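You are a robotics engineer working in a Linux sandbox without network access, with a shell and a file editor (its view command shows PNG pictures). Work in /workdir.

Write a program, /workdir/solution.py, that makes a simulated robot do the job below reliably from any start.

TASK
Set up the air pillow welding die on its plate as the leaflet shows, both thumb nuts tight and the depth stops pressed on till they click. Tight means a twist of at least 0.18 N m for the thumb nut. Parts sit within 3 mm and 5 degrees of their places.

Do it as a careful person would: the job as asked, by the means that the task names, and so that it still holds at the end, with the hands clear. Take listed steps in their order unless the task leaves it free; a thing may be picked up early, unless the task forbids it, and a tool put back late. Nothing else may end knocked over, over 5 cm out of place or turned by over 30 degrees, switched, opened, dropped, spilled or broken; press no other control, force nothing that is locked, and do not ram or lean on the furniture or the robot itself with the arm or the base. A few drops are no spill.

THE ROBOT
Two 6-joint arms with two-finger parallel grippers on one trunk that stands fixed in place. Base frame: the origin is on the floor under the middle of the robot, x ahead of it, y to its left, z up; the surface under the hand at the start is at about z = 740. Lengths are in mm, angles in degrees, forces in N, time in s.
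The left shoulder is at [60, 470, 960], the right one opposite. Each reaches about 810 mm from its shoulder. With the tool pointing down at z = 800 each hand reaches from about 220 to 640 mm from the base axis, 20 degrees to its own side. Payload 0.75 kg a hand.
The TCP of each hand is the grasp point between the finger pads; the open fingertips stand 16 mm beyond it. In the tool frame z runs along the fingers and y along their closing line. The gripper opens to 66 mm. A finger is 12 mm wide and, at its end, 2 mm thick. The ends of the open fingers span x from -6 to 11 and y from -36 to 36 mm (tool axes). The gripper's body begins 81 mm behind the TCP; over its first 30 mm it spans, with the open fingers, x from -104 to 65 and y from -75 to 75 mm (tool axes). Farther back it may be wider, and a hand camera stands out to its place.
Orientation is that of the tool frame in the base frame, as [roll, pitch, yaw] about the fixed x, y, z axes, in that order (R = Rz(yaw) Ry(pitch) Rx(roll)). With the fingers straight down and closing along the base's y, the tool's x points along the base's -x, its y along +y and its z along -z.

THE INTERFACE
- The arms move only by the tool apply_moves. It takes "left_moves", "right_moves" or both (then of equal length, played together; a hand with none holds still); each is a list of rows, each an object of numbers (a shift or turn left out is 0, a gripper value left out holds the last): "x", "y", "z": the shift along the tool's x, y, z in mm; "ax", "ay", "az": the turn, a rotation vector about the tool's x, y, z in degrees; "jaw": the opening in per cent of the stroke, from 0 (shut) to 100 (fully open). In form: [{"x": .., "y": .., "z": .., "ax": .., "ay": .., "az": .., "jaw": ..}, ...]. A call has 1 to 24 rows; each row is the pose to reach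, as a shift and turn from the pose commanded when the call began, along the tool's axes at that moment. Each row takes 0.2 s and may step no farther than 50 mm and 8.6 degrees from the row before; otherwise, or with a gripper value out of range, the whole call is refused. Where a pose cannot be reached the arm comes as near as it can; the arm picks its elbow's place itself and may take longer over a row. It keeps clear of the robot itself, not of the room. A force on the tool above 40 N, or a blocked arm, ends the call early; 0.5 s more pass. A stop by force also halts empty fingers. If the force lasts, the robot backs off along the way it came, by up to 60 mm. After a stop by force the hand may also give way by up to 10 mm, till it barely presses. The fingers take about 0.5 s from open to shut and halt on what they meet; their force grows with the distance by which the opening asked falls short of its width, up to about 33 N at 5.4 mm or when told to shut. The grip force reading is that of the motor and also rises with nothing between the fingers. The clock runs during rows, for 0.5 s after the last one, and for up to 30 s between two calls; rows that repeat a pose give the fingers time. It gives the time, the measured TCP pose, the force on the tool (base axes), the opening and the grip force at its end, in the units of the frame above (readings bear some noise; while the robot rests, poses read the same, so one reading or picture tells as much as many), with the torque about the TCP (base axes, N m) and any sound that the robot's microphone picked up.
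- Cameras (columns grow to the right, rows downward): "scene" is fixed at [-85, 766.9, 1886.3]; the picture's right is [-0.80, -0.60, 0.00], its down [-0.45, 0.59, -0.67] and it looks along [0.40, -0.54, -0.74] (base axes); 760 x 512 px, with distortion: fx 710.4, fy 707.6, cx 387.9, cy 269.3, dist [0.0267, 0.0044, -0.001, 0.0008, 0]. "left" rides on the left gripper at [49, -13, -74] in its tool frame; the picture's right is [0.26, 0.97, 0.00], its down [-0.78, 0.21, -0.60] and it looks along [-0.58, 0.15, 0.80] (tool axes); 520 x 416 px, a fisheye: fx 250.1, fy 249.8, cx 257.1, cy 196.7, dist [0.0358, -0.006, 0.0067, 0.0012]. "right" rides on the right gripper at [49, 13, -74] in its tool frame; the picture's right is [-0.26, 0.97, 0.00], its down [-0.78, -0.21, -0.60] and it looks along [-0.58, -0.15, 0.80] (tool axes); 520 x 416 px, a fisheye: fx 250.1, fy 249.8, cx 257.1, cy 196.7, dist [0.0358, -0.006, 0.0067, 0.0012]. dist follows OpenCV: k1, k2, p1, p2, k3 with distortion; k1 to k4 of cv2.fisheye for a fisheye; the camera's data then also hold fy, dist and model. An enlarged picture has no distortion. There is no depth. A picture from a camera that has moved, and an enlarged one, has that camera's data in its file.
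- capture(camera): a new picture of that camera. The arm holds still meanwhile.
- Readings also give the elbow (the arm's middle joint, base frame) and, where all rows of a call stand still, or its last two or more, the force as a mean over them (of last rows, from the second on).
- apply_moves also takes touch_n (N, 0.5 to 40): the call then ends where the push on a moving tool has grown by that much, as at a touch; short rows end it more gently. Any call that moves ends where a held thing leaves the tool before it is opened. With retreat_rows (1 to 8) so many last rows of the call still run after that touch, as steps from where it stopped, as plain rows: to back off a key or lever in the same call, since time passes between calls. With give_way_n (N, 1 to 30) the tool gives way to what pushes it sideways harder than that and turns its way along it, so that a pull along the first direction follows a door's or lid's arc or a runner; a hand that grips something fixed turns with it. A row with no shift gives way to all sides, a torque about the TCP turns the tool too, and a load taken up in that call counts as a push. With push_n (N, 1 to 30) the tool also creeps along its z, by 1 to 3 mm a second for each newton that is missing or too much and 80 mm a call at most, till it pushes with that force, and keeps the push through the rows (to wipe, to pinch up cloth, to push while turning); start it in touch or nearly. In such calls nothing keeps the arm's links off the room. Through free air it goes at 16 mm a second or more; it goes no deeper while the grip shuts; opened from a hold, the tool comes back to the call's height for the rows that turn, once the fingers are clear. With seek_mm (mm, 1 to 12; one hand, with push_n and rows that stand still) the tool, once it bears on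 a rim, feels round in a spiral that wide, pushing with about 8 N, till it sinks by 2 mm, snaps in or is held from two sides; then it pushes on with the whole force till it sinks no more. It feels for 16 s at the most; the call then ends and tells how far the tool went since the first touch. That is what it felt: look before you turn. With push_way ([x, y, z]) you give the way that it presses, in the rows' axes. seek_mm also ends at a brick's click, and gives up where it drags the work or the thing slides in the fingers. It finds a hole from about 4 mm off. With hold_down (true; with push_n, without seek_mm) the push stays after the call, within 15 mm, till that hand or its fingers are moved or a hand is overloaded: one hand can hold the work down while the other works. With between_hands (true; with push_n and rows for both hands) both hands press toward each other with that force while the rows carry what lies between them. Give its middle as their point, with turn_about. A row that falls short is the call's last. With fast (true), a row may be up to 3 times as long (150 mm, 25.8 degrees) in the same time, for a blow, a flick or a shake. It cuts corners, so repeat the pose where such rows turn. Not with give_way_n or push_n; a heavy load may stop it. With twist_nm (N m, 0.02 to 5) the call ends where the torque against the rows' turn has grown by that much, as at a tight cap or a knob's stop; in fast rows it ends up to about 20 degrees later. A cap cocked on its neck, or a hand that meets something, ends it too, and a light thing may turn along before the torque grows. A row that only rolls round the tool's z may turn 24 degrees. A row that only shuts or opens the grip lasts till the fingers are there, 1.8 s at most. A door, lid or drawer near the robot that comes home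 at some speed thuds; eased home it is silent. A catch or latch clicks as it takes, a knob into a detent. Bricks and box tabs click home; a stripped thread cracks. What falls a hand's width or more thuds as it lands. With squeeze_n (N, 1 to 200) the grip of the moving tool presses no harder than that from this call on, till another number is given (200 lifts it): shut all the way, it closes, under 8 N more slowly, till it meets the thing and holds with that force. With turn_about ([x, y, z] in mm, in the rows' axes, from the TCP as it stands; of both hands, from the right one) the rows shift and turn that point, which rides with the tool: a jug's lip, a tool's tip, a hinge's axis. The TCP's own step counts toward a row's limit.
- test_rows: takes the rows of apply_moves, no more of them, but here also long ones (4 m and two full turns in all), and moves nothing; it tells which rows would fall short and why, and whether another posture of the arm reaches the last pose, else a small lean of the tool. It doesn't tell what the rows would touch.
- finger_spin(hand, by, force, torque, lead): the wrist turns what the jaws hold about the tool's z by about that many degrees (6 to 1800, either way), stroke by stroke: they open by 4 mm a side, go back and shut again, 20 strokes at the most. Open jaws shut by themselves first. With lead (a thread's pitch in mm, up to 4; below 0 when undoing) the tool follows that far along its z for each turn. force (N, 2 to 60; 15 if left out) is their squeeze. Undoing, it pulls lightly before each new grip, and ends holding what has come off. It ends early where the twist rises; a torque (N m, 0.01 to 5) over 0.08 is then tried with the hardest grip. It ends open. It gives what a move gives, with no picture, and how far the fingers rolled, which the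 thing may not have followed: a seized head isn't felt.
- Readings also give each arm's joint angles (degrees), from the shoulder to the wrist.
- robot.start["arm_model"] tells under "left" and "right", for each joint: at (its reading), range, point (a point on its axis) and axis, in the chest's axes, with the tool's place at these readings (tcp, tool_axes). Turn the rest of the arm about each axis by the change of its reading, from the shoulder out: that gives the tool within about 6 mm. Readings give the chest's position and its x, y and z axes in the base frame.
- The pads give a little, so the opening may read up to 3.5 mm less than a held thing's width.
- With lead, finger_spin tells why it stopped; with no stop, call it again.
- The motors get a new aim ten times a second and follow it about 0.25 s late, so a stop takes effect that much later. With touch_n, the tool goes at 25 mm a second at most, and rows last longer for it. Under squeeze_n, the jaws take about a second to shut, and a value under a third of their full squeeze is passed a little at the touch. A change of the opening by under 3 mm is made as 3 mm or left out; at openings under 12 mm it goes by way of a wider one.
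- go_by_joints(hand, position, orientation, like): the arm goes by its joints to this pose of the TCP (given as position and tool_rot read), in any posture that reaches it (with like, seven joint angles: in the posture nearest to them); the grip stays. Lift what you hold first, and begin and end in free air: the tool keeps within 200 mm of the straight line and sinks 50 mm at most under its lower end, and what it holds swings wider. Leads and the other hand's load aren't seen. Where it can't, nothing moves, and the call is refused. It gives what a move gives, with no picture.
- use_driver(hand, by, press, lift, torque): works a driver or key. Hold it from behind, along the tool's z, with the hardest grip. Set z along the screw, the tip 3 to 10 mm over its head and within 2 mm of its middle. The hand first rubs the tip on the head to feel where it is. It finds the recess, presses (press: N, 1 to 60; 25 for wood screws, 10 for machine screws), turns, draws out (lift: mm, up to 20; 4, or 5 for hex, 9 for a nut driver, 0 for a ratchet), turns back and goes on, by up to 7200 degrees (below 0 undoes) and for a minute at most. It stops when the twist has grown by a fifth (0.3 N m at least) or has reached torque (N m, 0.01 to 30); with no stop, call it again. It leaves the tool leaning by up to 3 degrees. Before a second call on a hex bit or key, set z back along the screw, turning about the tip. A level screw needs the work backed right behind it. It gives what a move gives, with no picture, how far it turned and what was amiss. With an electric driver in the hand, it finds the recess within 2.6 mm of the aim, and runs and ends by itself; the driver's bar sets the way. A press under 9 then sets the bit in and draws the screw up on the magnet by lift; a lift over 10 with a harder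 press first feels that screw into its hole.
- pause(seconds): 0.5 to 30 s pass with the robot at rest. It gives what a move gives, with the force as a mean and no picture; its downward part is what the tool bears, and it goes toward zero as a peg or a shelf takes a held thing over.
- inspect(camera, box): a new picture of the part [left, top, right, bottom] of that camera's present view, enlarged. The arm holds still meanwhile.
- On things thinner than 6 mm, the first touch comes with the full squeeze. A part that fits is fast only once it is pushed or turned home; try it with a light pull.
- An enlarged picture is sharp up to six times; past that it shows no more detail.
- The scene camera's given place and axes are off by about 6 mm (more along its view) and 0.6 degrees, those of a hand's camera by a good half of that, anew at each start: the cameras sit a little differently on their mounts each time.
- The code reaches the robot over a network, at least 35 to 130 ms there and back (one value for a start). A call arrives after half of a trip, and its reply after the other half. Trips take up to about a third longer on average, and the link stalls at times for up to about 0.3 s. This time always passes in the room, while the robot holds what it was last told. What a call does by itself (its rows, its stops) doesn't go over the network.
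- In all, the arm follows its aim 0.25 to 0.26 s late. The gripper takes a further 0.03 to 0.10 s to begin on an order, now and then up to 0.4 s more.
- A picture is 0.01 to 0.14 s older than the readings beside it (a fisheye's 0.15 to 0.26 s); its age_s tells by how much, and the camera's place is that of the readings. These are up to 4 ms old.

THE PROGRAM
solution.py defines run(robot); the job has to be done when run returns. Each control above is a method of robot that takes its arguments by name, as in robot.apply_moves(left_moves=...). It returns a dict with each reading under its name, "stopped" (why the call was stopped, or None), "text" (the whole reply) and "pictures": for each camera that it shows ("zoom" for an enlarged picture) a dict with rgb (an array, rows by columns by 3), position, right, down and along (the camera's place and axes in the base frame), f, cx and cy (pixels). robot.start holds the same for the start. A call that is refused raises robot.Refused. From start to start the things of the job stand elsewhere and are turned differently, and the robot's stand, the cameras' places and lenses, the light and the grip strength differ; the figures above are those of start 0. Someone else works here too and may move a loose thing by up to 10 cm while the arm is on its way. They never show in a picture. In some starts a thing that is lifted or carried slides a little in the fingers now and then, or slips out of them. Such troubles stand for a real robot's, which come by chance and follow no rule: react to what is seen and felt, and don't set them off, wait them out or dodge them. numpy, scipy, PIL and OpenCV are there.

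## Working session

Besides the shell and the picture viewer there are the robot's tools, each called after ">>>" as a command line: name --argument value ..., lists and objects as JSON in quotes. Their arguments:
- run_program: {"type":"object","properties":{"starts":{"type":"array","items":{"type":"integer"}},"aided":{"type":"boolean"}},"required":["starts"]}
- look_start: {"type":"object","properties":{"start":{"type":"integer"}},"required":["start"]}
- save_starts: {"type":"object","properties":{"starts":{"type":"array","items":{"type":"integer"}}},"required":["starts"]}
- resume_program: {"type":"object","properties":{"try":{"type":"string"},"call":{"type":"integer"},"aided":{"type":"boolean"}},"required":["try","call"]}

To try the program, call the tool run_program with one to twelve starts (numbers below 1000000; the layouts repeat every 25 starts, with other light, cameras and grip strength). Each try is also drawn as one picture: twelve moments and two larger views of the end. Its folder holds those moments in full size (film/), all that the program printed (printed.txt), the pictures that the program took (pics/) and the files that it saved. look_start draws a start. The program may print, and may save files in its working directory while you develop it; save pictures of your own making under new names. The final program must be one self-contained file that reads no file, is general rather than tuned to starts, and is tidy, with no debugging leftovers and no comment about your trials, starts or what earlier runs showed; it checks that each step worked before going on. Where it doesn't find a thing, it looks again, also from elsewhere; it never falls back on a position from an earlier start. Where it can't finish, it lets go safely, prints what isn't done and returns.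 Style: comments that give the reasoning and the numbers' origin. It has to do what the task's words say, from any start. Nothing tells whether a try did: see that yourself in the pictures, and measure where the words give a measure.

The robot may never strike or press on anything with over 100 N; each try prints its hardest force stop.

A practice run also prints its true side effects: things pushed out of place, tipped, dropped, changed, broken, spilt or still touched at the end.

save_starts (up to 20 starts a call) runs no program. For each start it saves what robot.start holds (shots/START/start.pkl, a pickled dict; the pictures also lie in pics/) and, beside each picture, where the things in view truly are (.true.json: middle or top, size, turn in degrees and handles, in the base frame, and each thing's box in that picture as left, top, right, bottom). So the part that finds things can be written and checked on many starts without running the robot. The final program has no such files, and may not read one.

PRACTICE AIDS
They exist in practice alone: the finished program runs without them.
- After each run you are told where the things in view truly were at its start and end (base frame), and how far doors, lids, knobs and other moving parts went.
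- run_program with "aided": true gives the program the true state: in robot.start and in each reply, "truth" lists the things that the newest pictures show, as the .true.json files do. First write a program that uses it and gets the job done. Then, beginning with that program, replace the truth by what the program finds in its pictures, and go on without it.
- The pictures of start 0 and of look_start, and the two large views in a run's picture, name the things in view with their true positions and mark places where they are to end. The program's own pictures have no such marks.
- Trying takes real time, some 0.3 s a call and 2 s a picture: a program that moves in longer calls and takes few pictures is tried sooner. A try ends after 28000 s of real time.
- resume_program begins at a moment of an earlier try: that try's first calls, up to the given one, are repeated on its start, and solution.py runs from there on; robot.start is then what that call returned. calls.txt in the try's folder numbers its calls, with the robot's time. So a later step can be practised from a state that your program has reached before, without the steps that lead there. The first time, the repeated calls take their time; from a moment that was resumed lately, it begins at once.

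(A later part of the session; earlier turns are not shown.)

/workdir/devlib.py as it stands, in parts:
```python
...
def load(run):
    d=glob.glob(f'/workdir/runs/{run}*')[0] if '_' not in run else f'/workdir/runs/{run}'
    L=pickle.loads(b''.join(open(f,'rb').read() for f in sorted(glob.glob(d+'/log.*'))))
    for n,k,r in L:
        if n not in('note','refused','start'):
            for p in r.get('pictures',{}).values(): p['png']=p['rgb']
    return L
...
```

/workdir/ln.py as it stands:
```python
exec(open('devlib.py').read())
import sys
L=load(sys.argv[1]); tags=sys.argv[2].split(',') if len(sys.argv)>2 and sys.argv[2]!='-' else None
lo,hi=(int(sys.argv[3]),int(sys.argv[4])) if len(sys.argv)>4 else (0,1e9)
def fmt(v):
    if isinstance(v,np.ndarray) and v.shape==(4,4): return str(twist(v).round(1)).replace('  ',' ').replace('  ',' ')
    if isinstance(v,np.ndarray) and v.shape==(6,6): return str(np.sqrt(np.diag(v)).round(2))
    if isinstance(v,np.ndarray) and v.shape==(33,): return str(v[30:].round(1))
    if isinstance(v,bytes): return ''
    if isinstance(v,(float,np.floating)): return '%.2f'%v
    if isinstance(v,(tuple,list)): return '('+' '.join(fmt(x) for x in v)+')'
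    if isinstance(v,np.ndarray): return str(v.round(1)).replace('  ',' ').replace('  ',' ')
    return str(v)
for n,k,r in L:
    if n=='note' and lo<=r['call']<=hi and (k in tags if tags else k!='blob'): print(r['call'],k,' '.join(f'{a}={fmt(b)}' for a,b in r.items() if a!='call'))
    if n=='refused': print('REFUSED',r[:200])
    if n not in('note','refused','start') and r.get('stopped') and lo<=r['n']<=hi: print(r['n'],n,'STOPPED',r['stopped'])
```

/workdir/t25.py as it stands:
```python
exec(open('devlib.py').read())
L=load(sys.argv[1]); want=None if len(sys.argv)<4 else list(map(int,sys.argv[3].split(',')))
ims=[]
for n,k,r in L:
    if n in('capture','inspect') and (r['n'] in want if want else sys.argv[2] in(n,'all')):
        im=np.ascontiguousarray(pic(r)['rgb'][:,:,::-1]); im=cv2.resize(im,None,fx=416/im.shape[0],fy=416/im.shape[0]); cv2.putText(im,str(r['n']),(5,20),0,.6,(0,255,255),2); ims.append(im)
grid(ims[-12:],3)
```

```bash
cd /workdir; python ln.py 039_start33 spot,trouble,plan,grasp,shut,load,lined,lower,seat 440 900 | grep -v "REFUSED" | grep -v "spot kind=\(nut\|stop\|button\|ring\|bar\|short\|corner\)" | cut -c1-230 | head -90
```

```text
444 load kind=long d=[ 0. 0. 0.1 0.1 2.1 -1.5] share=0.78 count=204 cov=[0.5  0.1  0.3  0.23 1.74 0.36] width=5.50
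447 lined d=[-0.6 0.4 0. 0.1 -0.1 0.2]
448 lower kind=long p=[ 3.5 -1.5 20.2 -0. 0. -0.3] high=1.23 force=(8.10 -12.20 3.80)
465 lined d=[-3. -0.1 4.3 -0.3 0.4 -0.1]
466 lower kind=long p=[ 4.1 0.8 15.9 0.9 -1.1 -0.6] high=15.90 force=(-9.90 14.70 13.40)
471 load kind=long d=[-0. 0.1 0.1 -0.1 1.3 -2.1] share=0.65 count=170 cov=[0.5  0.11 0.3  0.26 1.87 0.4 ] width=5.50
475 lined d=[-0.1 0.4 0.3 0. 0. 0.3]
476 lower kind=long p=[ 3. -3.5 19.9 0. -0.1 -0.4] high=0.95 force=(7.60 -11.40 3.60)
493 lined d=[-3.2 -1.1 4.4 -0.2 0.6 0.1]
494 lower kind=long p=[ 5.7 0.6 15.7 1.1 -1. -0.9] high=15.72 force=(-9.70 13.10 14.40)
499 load kind=long d=[ 0. -0.1 0.1 -0.1 2.6 -1.9] share=0.39 count=101 cov=[0.5  0.12 0.3  0.21 1.74 0.37] width=5.50
499 lined d=[-0.1 -0.8 1. 0.1 1.3 0.2]
500 lower kind=long p=[ 2.9 -3.3 19.4 -0.2 0.1 -0.3] high=0.36 force=(9.20 -13.00 3.90)
517 lined d=[-1.7 -0.6 3.7 -0.1 0.4 -0.1]
518 lower kind=long p=[ 5. 0.9 14.9 0.9 -1. -0.9] high=14.92 force=(-10.00 13.40 10.90)
519 trouble text=a long does not go in
589 spot kind=long T0=[553.9 226.5 740.1 -0. -0. 6.7] T=[553.3 226.3 739.8 0.1 -0.1 6.7] share=0.95 count=294
589 spot kind=long T0=[438.5 280.1 740. 0. 0. 0. ] T=[439.4 280. 738.9 0. 0.1 2. ] share=0.93 count=225
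589 plan kind=long cost=0.74 hand=left tilt=8 skew=0 T=[553.3 226.3 739.8 0.1 -0.1 6.7] end=[432.3 -0.8 750. -0. -0. -90.1]
592 spot kind=long T0=[553.3 226.3 739.8 0.1 -0.1 6.7] T=[552.9 226.3 739.6 0.1 -0.1 6.5] share=0.93 count=127
598 grasp miss=(0.22 -0.08) T=[552.9 226.3 739.6 0.1 -0.1 6.5] tip=[553.1 226.1 754.1 -9.6 171.6 0.7]
599 shut width=5.50 held=[ 2.2 0. 14.3 -0.2 -172.  0.2] tip=[553.1 226.3 753.6 -9.6 171.5 0.7]
601 load kind=long d=[-0. 0.2 -2.9 -0.2 0.4 -0.2] share=0.72 count=192 cov=[1.5  0.1  0.3  0.28 0.66 0.16] width=5.50
609 load kind=long d=[ 0. 0. 0.1 -0.2 1.5 0.4] share=0.80 count=199 cov=[0.5  0.1  0.3  0.27 0.99 0.22] width=5.50
611 lined d=[ 0.2 0.2 -0.4 0.1 0. 0. ]
612 lower kind=long p=[ 4.9 -1.8 22.4 0.1 -0.6 -0.2] high=3.43 force=(1.10 -3.60 0.30)
629 lined d=[ 2.7 1.3 3.8 0.3 -0.4 -0.1]
630 lower kind=long p=[ 7.4 -2.1 13.8 0.7 -1.1 -0.7] high=13.79 force=(-8.80 9.70 10.90)
635 load kind=long d=[-0. 0.1 0. -0.1 -1.9 1. ] share=0.73 count=208 cov=[0.5  0.1  0.3  0.26 1.35 0.29] width=5.50
637 lined d=[-0.3 0.4 -0.7 0. 0.1 0.2]
638 lower kind=long p=[ 1.5 -2.8 16.3 -0.3 0. -0.4] high=-2.65 force=(7.90 -11.90 -4.10)
654 lined d=[ 1.6 -1.5 1.4 -0.1 0.1 0.1]
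655 lower kind=long p=[ 4. -1.5 13.3 0.4 -0.6 -0.2] high=13.26 force=(-11.80 16.20 13.10)
660 load kind=long d=[ 0. 0.3 0.1 0.2 -3.3 1.8] share=0.66 count=244 cov=[0.5  0.07 0.3  0.15 0.73 0.15] width=5.50
662 lined d=[ 0.2 0.3 0.4 0.3 -0.1 -0. ]
663 lower kind=long p=[-0.7 -2.1 19.8 -0.3 0.5 -0.3] high=0.84 force=(-6.80 7.50 -5.60)
666 lined d=[ 0.1 0.4 1.7 0.1 -0. 0.1]
667 lower kind=long p=[ 1.4 -5.1 4.5 -0.4 0.2 -0.3] high=4.51 force=(-13.90 18.80 6.70)
675 seat kind=long error=[ 0.1 -0.8 0.1 0.4 -0.1 2.2] share=0.23 count=54
680 seat kind=long error=[0. 0. 0. 0. 0. 0.] share=0.00 count=0
685 seat kind=long error=[0. 0. 0. 0. 0. 0.] share=0.00 count=0
685 trouble text=a long does not sit in its place
746 spot kind=long T0=[439.4 280. 738.9 0. 0.1 2. ] T=[439.8 280. 738.5 -0. 0. 1.9] share=0.93 count=223
757 plan kind=long cost=66.58 hand=left tilt=-11 skew=0 T=[462.5 32.7 758.5 -66.8 -66.3 69.5] end=[360.2 343.2 749. -86.6 -1. 0. ]
760 spot kind=long T0=[462.5 32.7 758.5 -66.8 -66.3 69.5] T=[462. 33.7 760. -69.8 -60.5 74.6] share=0.68 count=72
766 grasp miss=(0.01 -0.72) T=[462. 33.7 760. -69.8 -60.5 74.6] tip=[ 446.3 34.7 764.2 -127.2 127.2 -0.2]
767 shut width=7.40 held=[ 1. -15.6 4.2 -3.9 -130. -116.4] tip=[ 436.4 32. 764. 126.1 -127.7 -1.8]
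769 apply_moves STOPPED stopped in row 11 (left hand): the held thing left the tool; the commanded pose is now the measured one
769 trouble text=a long has slipped out of the fingers
830 spot kind=long T0=[439.8 280. 738.5 -0. 0. 1.9] T=[438.8 280. 738.7 -0. -0.1 2. ] share=0.90 count=216
841 plan kind=long cost=0.77 hand=left tilt=8 skew=0 T=[438.8 280. 738.7 -0. -0.1 2. ] end=[432.5 -0.9 750. -0. -0. -90.2]
844 spot kind=long T0=[438.8 280. 738.7 -0. -0.1 2. ] T=[439.6 280. 738.5 0. -0.1 1.8] share=1.00 count=129
850 grasp miss=(0.09 -0.23) T=[439.6 280. 738.5 0. -0.1 1.8] tip=[439.6 280.1 752.8 -2.8 172.1 0.3]
851 shut width=5.50 held=[ 2. -0. 14.2 0.2 -172.1 -0. ] tip=[439.5 280.1 752.7 -2.8 172.1 0.4]
853 load kind=long d=[ 0.1 -0. 0. -0.1 0. -0.4] share=0.73 count=179 cov=[1.47 0.1  0.3  0.28 0.6  0.15] width=5.50
861 load kind=long d=[ 0. 0. 0. -0.1 1.4 0.7] share=0.85 count=209 cov=[0.5  0.1  0.3  0.27 0.94 0.22] width=5.50
863 lined d=[ 0.3 0.1 -0.2 0.1 0.1 0.2]
864 lower kind=long p=[ 0.1 1.2 18.1 -0.2 -0. -0. ] high=-0.86 force=(-0.50 -0.10 -2.20)
868 lined d=[-0.1 -0.6 -0.3 0.1 0. 0.1]
869 lower kind=long p=[ 0.1 -1.5 -1.3 0.1 0.2 0. ] high=-1.31 force=(-3.70 5.30 0.10)
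877 seat kind=long error=[ 0. -0.1 3.8 -2.4 -0.2 -0. ] share=0.88 count=281
877 plan kind=long cost=36.67 hand=left tilt=-63 skew=0 T=[471.1 141.6 749.3 -77.4 76.9 -63.6] end=[426.8 293.2 744.5 -39.8 -16.5 42.9]
880 spot kind=long T0=[471.1 141.6 749.3 -77.4 76.9 -63.6] T=[471.1 142.3 748.9 -77.2 77.2 -63.8] share=0.99 count=97
890 grasp miss=(0.97 1.35) T=[471.1 142.3 748.9 -77.2 77.2 -63.8] tip=[ 475.8 141.4 750.9 122. -121.1 -11.2]
891 shut width=7.40 held=[-0.9 4. 2.9 89.8 0.2 0.5] tip=[ 475.7 141.9 751. 121.9 -121.2 -11.4]
```

```bash
cd /workdir; python ln.py 039_start37 spot,trouble,plan,grasp,shut,load,lined,lower,seat 440 990 | grep -v "REFUSED" | grep -v "spot kind=\(nut\|stop\|button\|ring\|bar\|short\|corner\)" | cut -c1-230 | head -100
```

```text
441 grasp miss=(0.90 -0.60) T=[ 395.3 -414.6 739.4 0.  0. -75.7] tip=[ 396.2 -415.3 757.8 88.6 -156.3 -0.1]
442 shut width=6.50 held=[ -0.3 1.9 18.4 -165.9 69.1 -0.2] tip=[ 396.8 -415.5 757.6 88.6 -156.5 0.1]
444 load kind=corner d=[-0.4 0.5 0.1 -0.8 0.6 0.2] share=0.86 count=252 cov=[0.1  0.19 0.46 0.43 0.3  0.21] width=6.50
452 load kind=corner d=[ 0. 0.1 -0. -0. -0.4 -0. ] share=0.95 count=283 cov=[0.12 0.21 0.54 0.44 0.28 0.2 ] width=6.50
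454 lined d=[-0.3 -0.5 0.2 -0.4 0.1 0.1]
455 lower kind=corner p=[ 1. -0.7 2.2 -0.4 -0.1 0.1] high=2.15 force=(-4.00 -5.90 9.50)
463 seat kind=corner error=[-0.7 0.6 2.3 2. 1.7 1. ] share=0.75 count=194
463 plan kind=corner cost=0.23 hand=right tilt=0 skew=0 T=[ 587.7 -433.6 739.4 -0.1 0.1 102.3] end=[ 426.1 -122.4 750.  0.  0. -89.8]
472 grasp miss=(0.35 0.89) T=[ 588.2 -433.9 739.2 -0.1 0.1 101.7] tip=[ 586.7 -432.5 759.1 158.2 85.3 -0. ]
473 shut width=6.50 held=[ -0.3 1.9 19.9 -166.2 68.9 0.1] tip=[ 586.5 -432.4 758.7 158.3 85.4 -0.1]
475 load kind=corner d=[ 0.6 1.1 -0.3 0.3 0.1 -2.1] share=0.80 count=243 cov=[0.12 0.2  0.5  0.42 0.32 0.23] width=6.50
484 load kind=corner d=[ 0.8 -0.4 0.4 1.1 -1.8 0.1] share=0.72 count=222 cov=[0.18 0.25 0.89 0.72 0.46 0.27] width=6.50
486 lined d=[ 0.4 -0.7 -0.8 -0.3 -0.2 0. ]
487 lower kind=corner p=[ 0.6 0.3 1.2 -0.3 -0.2 -0. ] high=1.23 force=(2.30 2.40 8.70)
495 seat kind=corner error=[0.4 0.7 1.4 2.7 1.2 0.2] share=0.68 count=134
495 plan kind=long cost=0.73 hand=left tilt=-8 skew=0 T=[451.5 248. 741.6 0. -0.2 1.3] end=[434.5 -1.7 750. 0. 0. 90.2]
499 spot kind=long T0=[451.5 248. 741.6 0. -0.2 1.3] T=[452.8 248.1 741.3 0.1 -0.2 1.3] share=0.98 count=134
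505 grasp miss=(0.66 0.46) T=[452.8 248.1 741.3 0.1 -0.2 1.3] tip=[ 452.9 247.5 756.3 1.9 -172.4 0.1]
506 shut width=5.80 held=[ -2. 0. 14.9 0.1 172.2 -0.1] tip=[ 453.1 247.9 756.  1.8 -172.3 0.1]
508 load kind=long d=[ 0.1 0.2 -0. -0.1 -0.1 0. ] share=0.63 count=228 cov=[1.2  0.06 0.29 0.16 0.47 0.1 ] width=5.80
517 load kind=long d=[ 0. 0.2 0.1 0. 0.4 -0.1] share=0.75 count=247 cov=[0.49 0.07 0.29 0.17 0.38 0.12] width=5.80
519 lined d=[ 0.7 -0.3 -0.1 0. 0. 0.1]
520 lower kind=long p=[ 0.8 -0.2 19. 0.2 0.3 -0.2] high=-0.04 force=(0.80 -2.70 -1.40)
523 lined d=[ 0.5 -0.4 0.4 -0.1 -0.1 0.3]
524 lower kind=long p=[-1.6 -1.2 -0.3 0.1 0.3 -0.1] high=-0.26 force=(-11.20 14.00 1.80)
532 seat kind=long error=[ 0. -0.4 3.1 -3.6 0.5 -0.1] share=0.68 count=222
532 plan kind=long cost=0.41 hand=left tilt=0 skew=0 T=[566.8 293.1 742.3 -0. -0.2 -0.3] end=[284.6 -2.5 750. 0. 0. -89.8]
535 spot kind=long T0=[566.8 293.1 742.3 -0. -0.2 -0.3] T=[568.2 293.3 742. 0. -0.2 -0.1] share=0.99 count=132
541 grasp miss=(0.57 -0.38) T=[568.2 293.3 742. 0. -0.2 -0.1] tip=[568.7 293.6 755.7 -0.1 179.6 -0.1]
542 shut width=5.80 held=[ 0.5 0. 13.6 0.1 -179.8 0.2] tip=[568.7 293.7 755.6 0.1 179.6 -0.1]
544 load kind=long d=[-0.1 0.4 -0. 0.2 0.1 0. ] share=0.73 count=218 cov=[1.33 0.06 0.29 0.17 0.46 0.1 ] width=5.80
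545 apply_moves STOPPED stopped in row 6 (left hand): the held thing left the tool; the commanded pose is now the measured one
545 trouble text=a long has slipped out of the fingers
615 plan kind=long cost=0.41 hand=left tilt=0 skew=0 T=[ 569.9 294.5 740.2 0.2 0.2 -179.7] end=[284.7 -3.1 750. 0. 0. -89.7]
618 spot kind=long T0=[569.9 294.5 740.2 0.1 -0.2 0.3] T=[570.8 294.3 740. 0.2 -0.1 0.4] share=0.97 count=127
624 grasp miss=(0.18 -0.97) T=[570.8 294.3 740. 0.2 -0.1 0.4] tip=[570.8 294.4 753.1 -0.6 179.9 0.3]
625 shut width=5.80 held=[ -0. -0. 13. 0. 180. 0.1] tip=[570.7 294.4 753.1 -0.6 180. 0.3]
627 load kind=long d=[ 0.2 0.7 0. 0.3 -0.3 -0.2] share=0.67 count=200 cov=[1.34 0.07 0.29 0.2  0.48 0.12] width=5.80
635 load kind=long d=[-0. 0.1 0.1 0. 2.7 0.3] share=0.75 count=200 cov=[0.5  0.09 0.3  0.24 0.88 0.17] width=5.80
637 lined d=[0.1 0.1 0.1 0.1 0. 0. ]
638 lower kind=long p=[-0.6 1.2 19.2 0.1 0. -0.2] high=0.20 force=(-3.50 6.90 -1.90)
645 lined d=[ 0.8 -0.9 -1.3 -0. -0.3 -0.3]
646 lower kind=long p=[-3.1 7.2 5.5 0.2 0.3 -1. ] high=5.52 force=(-7.40 13.20 7.90)
651 load kind=long d=[-0. -0. 0.1 -0.2 3.4 -0.2] share=0.78 count=180 cov=[0.5  0.1  0.29 0.27 0.42 0.12] width=5.80
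653 lined d=[ 0.1 -0. -0.2 -0.1 0.2 -0.1]
654 lower kind=long p=[-0.6 0.9 19.4 0.1 -0. -0.3] high=0.38 force=(-4.70 11.20 -1.60)
671 lined d=[ 1.5 0.2 -0.1 0.2 -0.5 0.1]
672 lower kind=long p=[-5.4 11.5 5.5 -0. 0.3 -1. ] high=5.49 force=(-7.30 11.10 9.00)
677 load kind=long d=[-0. -0. 0. -0.2 4.1 -0.2] share=0.75 count=173 cov=[0.5  0.1  0.29 0.27 0.53 0.14] width=5.80
677 lined d=[ 0.5 0.5 1.9 0.2 1.1 -0.1]
678 lower kind=long p=[-1.3 1.2 20.6 -0. 0. -0.3] high=1.58 force=(-3.70 9.70 -1.60)
695 lined d=[ 3.3 -1.7 1.7 0.1 -0.5 0.1]
696 lower kind=long p=[-4.9 12.1 5.6 0. 0.3 -1.1] high=5.59 force=(-9.20 12.10 9.30)
701 load kind=long d=[-0. -0. 0. -0.2 4.7 -0.2] share=0.76 count=171 cov=[0.5  0.1  0.29 0.27 0.43 0.12] width=5.80
703 lined d=[-0.3 0.5 1.6 0. 0.1 0.1]
704 lower kind=long p=[-0.3 0.9 18.7 0.3 -0.1 -0.1] high=-0.33 force=(-5.10 11.80 -1.40)
709 lined d=[ 1.1 -0.2 0.5 0.1 -0.2 -0.1]
710 lower kind=long p=[-4.6 10. 5.5 0.2 0.2 -1. ] high=5.49 force=(-7.20 13.30 9.40)
711 trouble text=a long does not go in
781 spot kind=long T0=[319.5 220.5 740. 0. 0. 180. ] T=[ 322.7 221.6 739.8 0.1 0.3 -179.7] share=0.89 count=247
781 plan kind=long cost=0.57 hand=left tilt=8 skew=0 T=[ 322.7 221.6 739.8 0.1 0.3 -179.7] end=[284.7 -2.8 750. 0. 0. -89.8]
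784 spot kind=long T0=[ 322.7 221.6 739.8 0.1 0.3 -179.7] T=[ 322. 221.8 739.7 0.1 0.4 -179.3] share=0.91 count=116
790 grasp miss=(0.97 0.43) T=[ 322. 221.8 739.7 0.1 0.4 -179.3] tip=[323. 221.7 754.7 179.6 1.4 -12. ]
791 shut width=5.80 held=[ 1.1 -0. 15.  0.3 -172.3 -0.3] tip=[ 322.5 221.7 754. -179.5 -1.4 12. ]
793 load kind=long d=[-0. 0.8 0. -0.1 0.2 -0.5] share=0.70 count=171 cov=[1.5  0.1  0.3  0.28 0.71 0.19] width=5.80
802 load kind=long d=[-0. -0.1 0. -0.1 1.7 0.6] share=0.78 count=178 cov=[0.5  0.1  0.3  0.27 0.84 0.19] width=5.80
804 lined d=[ 0.5 0. 0.5 0.1 -0. 0. ]
805 lower kind=long p=[-0.8 1.6 19. 0.1 0. -0.1] high=-0.03 force=(-3.30 6.30 -1.80)
806 lined d=[ 0.9 -0.3 0.9 -0.1 -0.2 -0.2]
807 lower kind=long p=[-3.6 7.8 5.5 -0.1 0.1 -0.9] high=5.52 force=(-7.60 12.80 9.30)
812 load kind=long d=[-0. -0.1 0. -0.1 3.5 0.5] share=0.78 count=175 cov=[0.5  0.1  0.3  0.27 0.87 0.21] width=5.80
812 lined d=[-0.6 0.6 1.3 0. 2. -0.1]
813 lower kind=long p=[-0.8 1. 19.4 0.1 0. -0.1] high=0.44 force=(-3.70 6.50 -1.10)
822 lined d=[ 1.1 -0.3 0.7 -0.1 -0.1 -0.2]
823 lower kind=long p=[-4.1 6.4 5.6 -0. 0.3 -0.9] high=5.64 force=(-7.40 11.60 10.10)
828 load kind=long d=[ 0. -0.2 0. -0.1 3.6 0. ] share=0.80 count=175 cov=[0.5  0.11 0.3  0.27 1.2  0.32] width=5.80
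832 lined d=[-0.9 -0.2 0.2 0.1 0.1 0.2]
833 lower kind=long p=[-0.3 -0.8 20.8 -0. 0.3 0.1] high=1.82 force=(-2.10 5.70 0.90)
850 lined d=[ 3.2 1.7 4.6 0.3 -0.6 -0.1]
851 lower kind=long p=[-4. 5.5 5.5 0. 0.4 -0.6] high=5.48 force=(-5.50 10.30 9.40)
856 load kind=long d=[-0. -0.1 0. -0.1 4.5 0.5] share=0.82 count=181 cov=[0.5  0.11 0.3  0.27 1.03 0.27] width=5.80
858 lined d=[ 0.2 -0.3 0.6 0.1 -0.1 -0. ]
859 lower kind=long p=[-1.4 0. 20.8 -0.3 0.2 -0.1] high=1.78 force=(-2.60 3.70 -1.20)
860 lined d=[ 0.8 0.5 1.1 0.1 -0.1 -0.2]
861 lower kind=long p=[-4.6 9.5 5.6 0.3 0.3 -0.9] high=5.59 force=(-5.70 7.70 9.30)
862 trouble text=a long does not go in
932 spot kind=long T0=[318.2 222.6 740. 0. 0. 180. ] T=[321.1 223.8 739.8 -0.1 -0.2 179.9] share=0.82 count=231
932 plan kind=long cost=0.66 hand=left tilt=-8 skew=0 T=[321.1 223.8 739.8 -0.1 -0.2 179.9] end=[284.7 -2.9 750. 0. 0. -89.8]
935 spot kind=long T0=[321.1 223.8 739.8 0.1 -0. -0.1] T=[324.2 223.4 739.6 0.2 -0.1 0.1] share=1.00 count=140
945 grasp miss=(1.10 -0.34) T=[324.2 223.4 739.6 0.2 -0.1 0.1] tip=[ 325.2 223.8 753.8 0.1 -172.2 -0.1]
946 shut width=5.80 held=[ -0.9 0. 14.2 0.1 172.1 -0.1] tip=[ 325. 223.5 754.  0.3 -172.2 0. ]
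948 load kind=long d=[ 0. 0.5 -0. 0. -0.1 -0. ] share=0.62 count=220 cov=[1.2  0.06 0.29 0.16 0.49 0.1 ] width=5.80
956 load kind=long d=[-0. 0.3 0.1 -0. 1.4 0.2] share=0.64 count=206 cov=[0.5  0.06 0.29 0.14 0.52 0.11] width=5.80
956 lined d=[-0.3 0.2 1.5 0.2 1.7 0.1]
957 lower kind=long p=[-0.1 1.2 18.9 0.2 -0.2 -0.1] high=-0.14 force=(-6.00 12.80 -2.60)
958 lined d=[ 0.9 0. 0.3 0. -0.3 -0.3]
959 lower kind=long p=[-0.2 -0.2 0.2 -0.3 0.1 -0.1] high=0.20 force=(-3.40 10.50 0.60)
967 seat kind=long error=[ 0. 0.2 0.1 -3.4 -0. -0.1] share=0.26 count=105
972 seat kind=long error=[-0. -0.5 0.3 0.9 0.8 -0.1] share=0.91 count=242
972 plan kind=short cost=13.95 hand=right tilt=38 skew=0 T=[ 690.1 -219.5 740.5 -0.1 0.1 9.5] end=[520. 0. 740. 0. 0. 90.]
```

```bash
cd /workdir; python - <<'E'
exec(open('devlib.py').read())
for run,lo,hi in(('039_start33',405,700),('039_start37',620,975)):
    L=load(run); print(run,[(r['n'],n[0],k['camera'][0]) for n,k,r in L if n in('capture','inspect') and lo<=r['n']<=hi])
E
python ln.py 039_start33 spot,trouble,plan,grasp,shut,load,lined,lower,seat 250 446 | grep -v "REFUSED" | grep -v "spot kind=\(nut\|stop\|button\|ring\|bar\|short\|corner\)" | cut -c1-200 | tail -48
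```

```text
039_start33 [(407, 'c', 'r'), (408, 'i', 'r'), (412, 'c', 'l'), (420, 'c', 'l'), (421, 'i', 'l'), (426, 'c', 'l'), (429, 'c', 'l'), (430, 'i', 'l'), (443, 'c', 'l'), (444, 'i', 'l'), (470, 'c', 'l'), (471, 'i', 'l'), (498, 'c', 'l'), (499, 'i', 'l'), (532, 'c', 'l'), (534, 'c', 'l'), (536, 'c', 'l'), (538, 'c', 'l'), (540, 'c', 'l'), (542, 'c', 'l'), (544, 'c', 'l'), (546, 'c', 'l'), (548, 'c', 'l'), (550, 'c', 'l'), (552, 'c', 'l'), (554, 'c', 'l'), (556, 'c', 'l'), (558, 'c', 'l'), (562, 'c', 'r'), (564, 'c', 'r'), (566, 'c', 'r'), (568, 'c', 'r'), (570, 'c', 'r'), (572, 'c', 'r'), (574, 'c', 'r'), (576, 'c', 'r'), (578, 'c', 'r'), (580, 'c', 'r'), (582, 'c', 'r'), (584, 'c', 'r'), (586, 'c', 'r'), (588, 'c', 'r'), (592, 'c', 'l'), (600, 'c', 'l'), (601, 'i', 'l'), (605, 'c', 'l'), (608, 'c', 'l'), (609, 'i', 'l'), (634, 'c', 'l'), (635, 'i', 'l'), (659, 'c', 'l'), (660, 'i', 'l'), (674, 'c', 'l'), (675, 'i', 'l'), (679, 'c', 'r'), (680, 'i', 'r'), (684, 'c', 'l'), (685, 'i', 'l'), (689, 'c', 'l'), (691, 'c', 'l'), (693, 'c', 'l'), (695, 'c', 'l'), (697, 'c', 'l'), (699, 'c', 'l')]
039_start37 [(626, 'c', 'l'), (627, 'i', 'l'), (631, 'c', 'l'), (634, 'c', 'l'), (635, 'i', 'l'), (650, 'c', 'l'), (651, 'i', 'l'), (676, 'c', 'l'), (677, 'i', 'l'), (700, 'c', 'l'), (701, 'i', 'l'), (724, 'c', 'l'), (726, 'c', 'l'), (728, 'c', 'l'), (730, 'c', 'l'), (732, 'c', 'l'), (734, 'c', 'l'), (736, 'c', 'l'), (738, 'c', 'l'), (740, 'c', 'l'), (742, 'c', 'l'), (744, 'c', 'l'), (746, 'c', 'l'), (748, 'c', 'l'), (750, 'c', 'l'), (754, 'c', 'r'), (756, 'c', 'r'), (758, 'c', 'r'), (760, 'c', 'r'), (762, 'c', 'r'), (764, 'c', 'r'), (766, 'c', 'r'), (768, 'c', 'r'), (770, 'c', 'r'), (772, 'c', 'r'), (774, 'c', 'r'), (776, 'c', 'r'), (778, 'c', 'r'), (780, 'c', 'r'), (784, 'c',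 'l'), (792, 'c', 'l'), (793, 'i', 'l'), (798, 'c', 'l'), (801, 'c', 'l'), (802, 'i', 'l'), (811, 'c', 'l'), (812, 'i', 'l'), (827, 'c', 'l'), (828, 'i', 'l'), (855, 'c', 'l'), (856, 'i', 'l'), (875, 'c', 'l'), (877, 'c', 'l'), (879, 'c', 'l'), (881, 'c', 'l'), (883, 'c', 'l'), (885, 'c', 'l'), (887, 'c', 'l'), (889, 'c', 'l'), (891, 'c', 'l'), (893, 'c', 'l'), (895, 'c', 'l'), (897, 'c', 'l'), (899, 'c', 'l'), (901, 'c', 'l'), (905, 'c', 'r'), (907, 'c', 'r'), (909, 'c', 'r'), (911, 'c', 'r'), (913, 'c', 'r'), (915, 'c', 'r'), (917, 'c', 'r'), (919, 'c', 'r'), (921, 'c', 'r'), (923, 'c', 'r'), (925, 'c', 'r'), (927, 'c', 'r'), (929, 'c', 'r'), (931, 'c', 'r'), (935, 'c', 'l'), (947, 'c', 'l'), (948, 'i', 'l'), (952, 'c', 'l'), (955, 'c', 'l'), (956, 'i', 'l'), (966, 'c', 'l'), (967, 'i', 'l'), (971, 'c', 'r'), (972, 'i', 'r'), (975, 'c', 'r')]
270 plan kind=corner cost=0.23 hand=left tilt=0 skew=0 T=[508.4 344. 740. -0. 0. 2.3] end=[423.1 120.5 750. 0. 0. -0.1]
280 grasp miss=(0.50 -0.50) T=[507.5 342.9 739.8 -0. 0. 3.5] tip=[ 508.3 344.5 758.3 -63.6 -168.2 0. ]
281 shut width=6.30 held=[ -0.5 -2. 18.5 68.8 166.2 0.1] tip=[509.1 344.4 758.5 63.8 168.3 -0. ]
283 load kind=corner d=[-0.1 0.3 -0.3 -0.8 0.8 1.9] share=0.89 count=292 cov=[0.21 0.14 0.5  0.31 0.46 0.22] width=6.30
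291 load kind=corner d=[ 0.1 0.3 0.2 0.7 -0.4 -0.4] share=0.88 count=286 cov=[0.18 0.13 0.49 0.26 0.41 0.22] width=6.30
293 lined d=[-0.4 -0.7 -0.2 0.1 -0. -0.3]
294 lower kind=corner p=[-0.2 0.2 1. -0.2 0.3 0.1] high=0.97 force=(2.80 -5.40 9.50)
302 seat kind=corner error=[ 0.4 1.6 2.6 -0.4 -1.9 -0.9] share=0.80 count=182
302 plan kind=corner cost=0.14 hand=left tilt=0 skew=0 T=[ 420.1 366.4 739.9 -0. -0. -109.7] end=[291. 120.7 750. 0. 0. 89.9]
311 grasp miss=(0.82 -0.13) T=[ 419.1 365.6 739.7 -0. -0. -109.3] tip=[420.7 363.5 758.6 175.4 40. 0.1]
312 shut width=6.30 held=[ -0.6 -2. 18.9 -68.9 -166.3 -0.1] tip=[421. 363.4 758.2 175.3 40. 0.3]
314 load kind=corner d=[ 0.6 -0.3 -0.2 -1. 0.6 -0.5] share=0.67 count=220 cov=[0.22 0.12 0.49 0.33 0.49 0.27] width=6.30
323 load kind=corner d=[ 0.1 -0.1 -0.3 0.5 0.4 -0.1] share=0.88 count=290 cov=[0.2  0.14 0.54 0.28 0.54 0.25] width=6.30
327 lined d=[-0.8 -0.8 -0.2 -0.1 0.2 0.2]
328 lower kind=corner p=[ 1.1 0.5 -0.1 -0.1 -0. -0.1] high=-0.09 force=(-4.10 4.50 5.60)
336 seat kind=corner error=[ 0.9 1.4 1.8 -0.3 -0.9 -0.3] share=0.68 count=152
336 plan kind=corner cost=0.25 hand=right tilt=0 skew=0 T=[ 596.4 -441. 739.7 0.  0. 59.6] end=[ 290.6 -121.3 750.  0.  0. 179.9]
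348 grasp miss=(0.54 -1.00) T=[ 595.9 -439.3 739.4 0.  0. 59.1] tip=[ 594.9 -437.3 757.4 -21.9 178.6 0.2]
349 shut width=6.30 held=[ -0.4 -2. 18. -69. -166.1 -0.1] tip=[ 594.4 -437. 757.3 21.8 -178.4 -0.1]
351 load kind=corner d=[ 0.6 1. -0.9 0.5 -0.5 0.1] share=0.84 count=258 cov=[0.12 0.2  0.48 0.32 0.33 0.25] width=6.30
360 load kind=corner d=[-0.1 -0.3 -0.6 -0.1 0.7 -0.2] share=0.84 count=254 cov=[0.14 0.25 0.6  0.36 0.39 0.24] width=6.30
366 lined d=[-0.5 0.1 -0.8 0.3 -0.2 0.1]
367 lower kind=corner p=[-0.1 -0.2 1.4 0. 0.1 0.1] high=1.35 force=(-4.90 -5.30 8.00)
375 seat kind=corner error=[ 0.9 -0.3 1.9 -2.7 -1.7 0.2] share=0.52 count=130
375 plan kind=corner cost=0.40 hand=right tilt=0 skew=0 T=[ 418.7 -407.3 740.1 0.  0. -118.5] end=[ 422.4 -121.8 750. -0. -0. -90.1]
386 grasp miss=(0.36 0.20) T=[ 417.1 -406.2 739.8 0.  0.1 -118.6] tip=[ 417.8 -407.8 759. -25.9 178.1 0.3]
387 shut width=6.30 held=[ 0.2 2. 19.2 -166.4 68.6 0.1] tip=[ 417.9 -408.1 758.8 -25.8 178.1 -0. ]
389 load kind=corner d=[-0.2 0.3 -0.2 -0.8 0.9 0.1] share=0.92 count=295 cov=[0.13 0.2  0.48 0.41 0.31 0.24] width=6.30
397 load kind=corner d=[ 0.6 0.2 -0.1 0.1 -1.5 0.3] share=0.78 count=255 cov=[0.17 0.26 0.7  0.56 0.39 0.27] width=6.30
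399 lined d=[-0.1 -0.7 -0.4 -0.3 -0.2 -0. ]
400 lower kind=corner p=[ 0.2 0.3 0.8 -0.1 -0.1 -0.1] high=0.80 force=(0.40 1.90 8.20)
408 seat kind=corner error=[ 0.6 0.3 2. 1.6 0.5 -0.1] share=0.66 count=143
408 plan kind=long cost=0.56 hand=left tilt=-8 skew=0 T=[487.7 285.9 739.1 0. -0. -0.3] end=[431.6 -0.3 750. 0. 0. 89.9]
412 spot kind=long T0=[487.7 285.9 739.1 0. -0. -0.3] T=[486.7 285.8 738.8 0.1 -0.1 -0.3] share=1.00 count=138
418 grasp miss=(0.88 -0.92) T=[486.7 285.8 738.8 0.1 -0.1 -0.3] tip=[ 485.8 285.8 752.4 -0.6 -172.1 -0. ]
419 shut width=5.50 held=[ -2.7 0. 13.4 0.1 172. -0.1] tip=[ 485.7 285.7 752.3 -0.6 -172.1 -0. ]
421 load kind=long d=[-0.1 -0.1 -0. 0.1 0.2 0. ] share=0.62 count=226 cov=[1.31 0.06 0.29 0.17 0.51 0.1 ] width=5.50
430 load kind=long d=[-0. 0.6 -5.9 -0. 0.6 0.5] share=0.57 count=162 cov=[0.5  0.07 0.3  0.19 1.24 0.22] width=5.50
432 lined d=[-1. 0.3 0.1 0.1 0.1 -0.1]
433 lower kind=long p=[ 4.6 -2.3 21.9 0.2 -0.7 -0.3] high=2.86 force=(2.70 -3.50 1.30)
438 lined d=[-0.9 -0.7 1.8 -0.1 0.3 0.1]
439 lower kind=long p=[ 5.8 -1.9 10.3 0.4 -0.7 -0.3] high=10.26 force=(-10.40 13.10 8.60)
444 load kind=long d=[ 0. 0. 0.1 0.1 2.1 -1.5] share=0.78 count=204 cov=[0.5  0.1  0.3  0.23 1.74 0.36] width=5.50
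```

```bash
cd /workdir; python t25.py 039_start33 all 420,421,426,429,430,443,444,470,498,608,634,659; cp pics/a.png pics/b.png; python t25.py 039_start37 all 626,627,631,634,635,650,651,676,700,701,955,956
```

```text
(no output)
```

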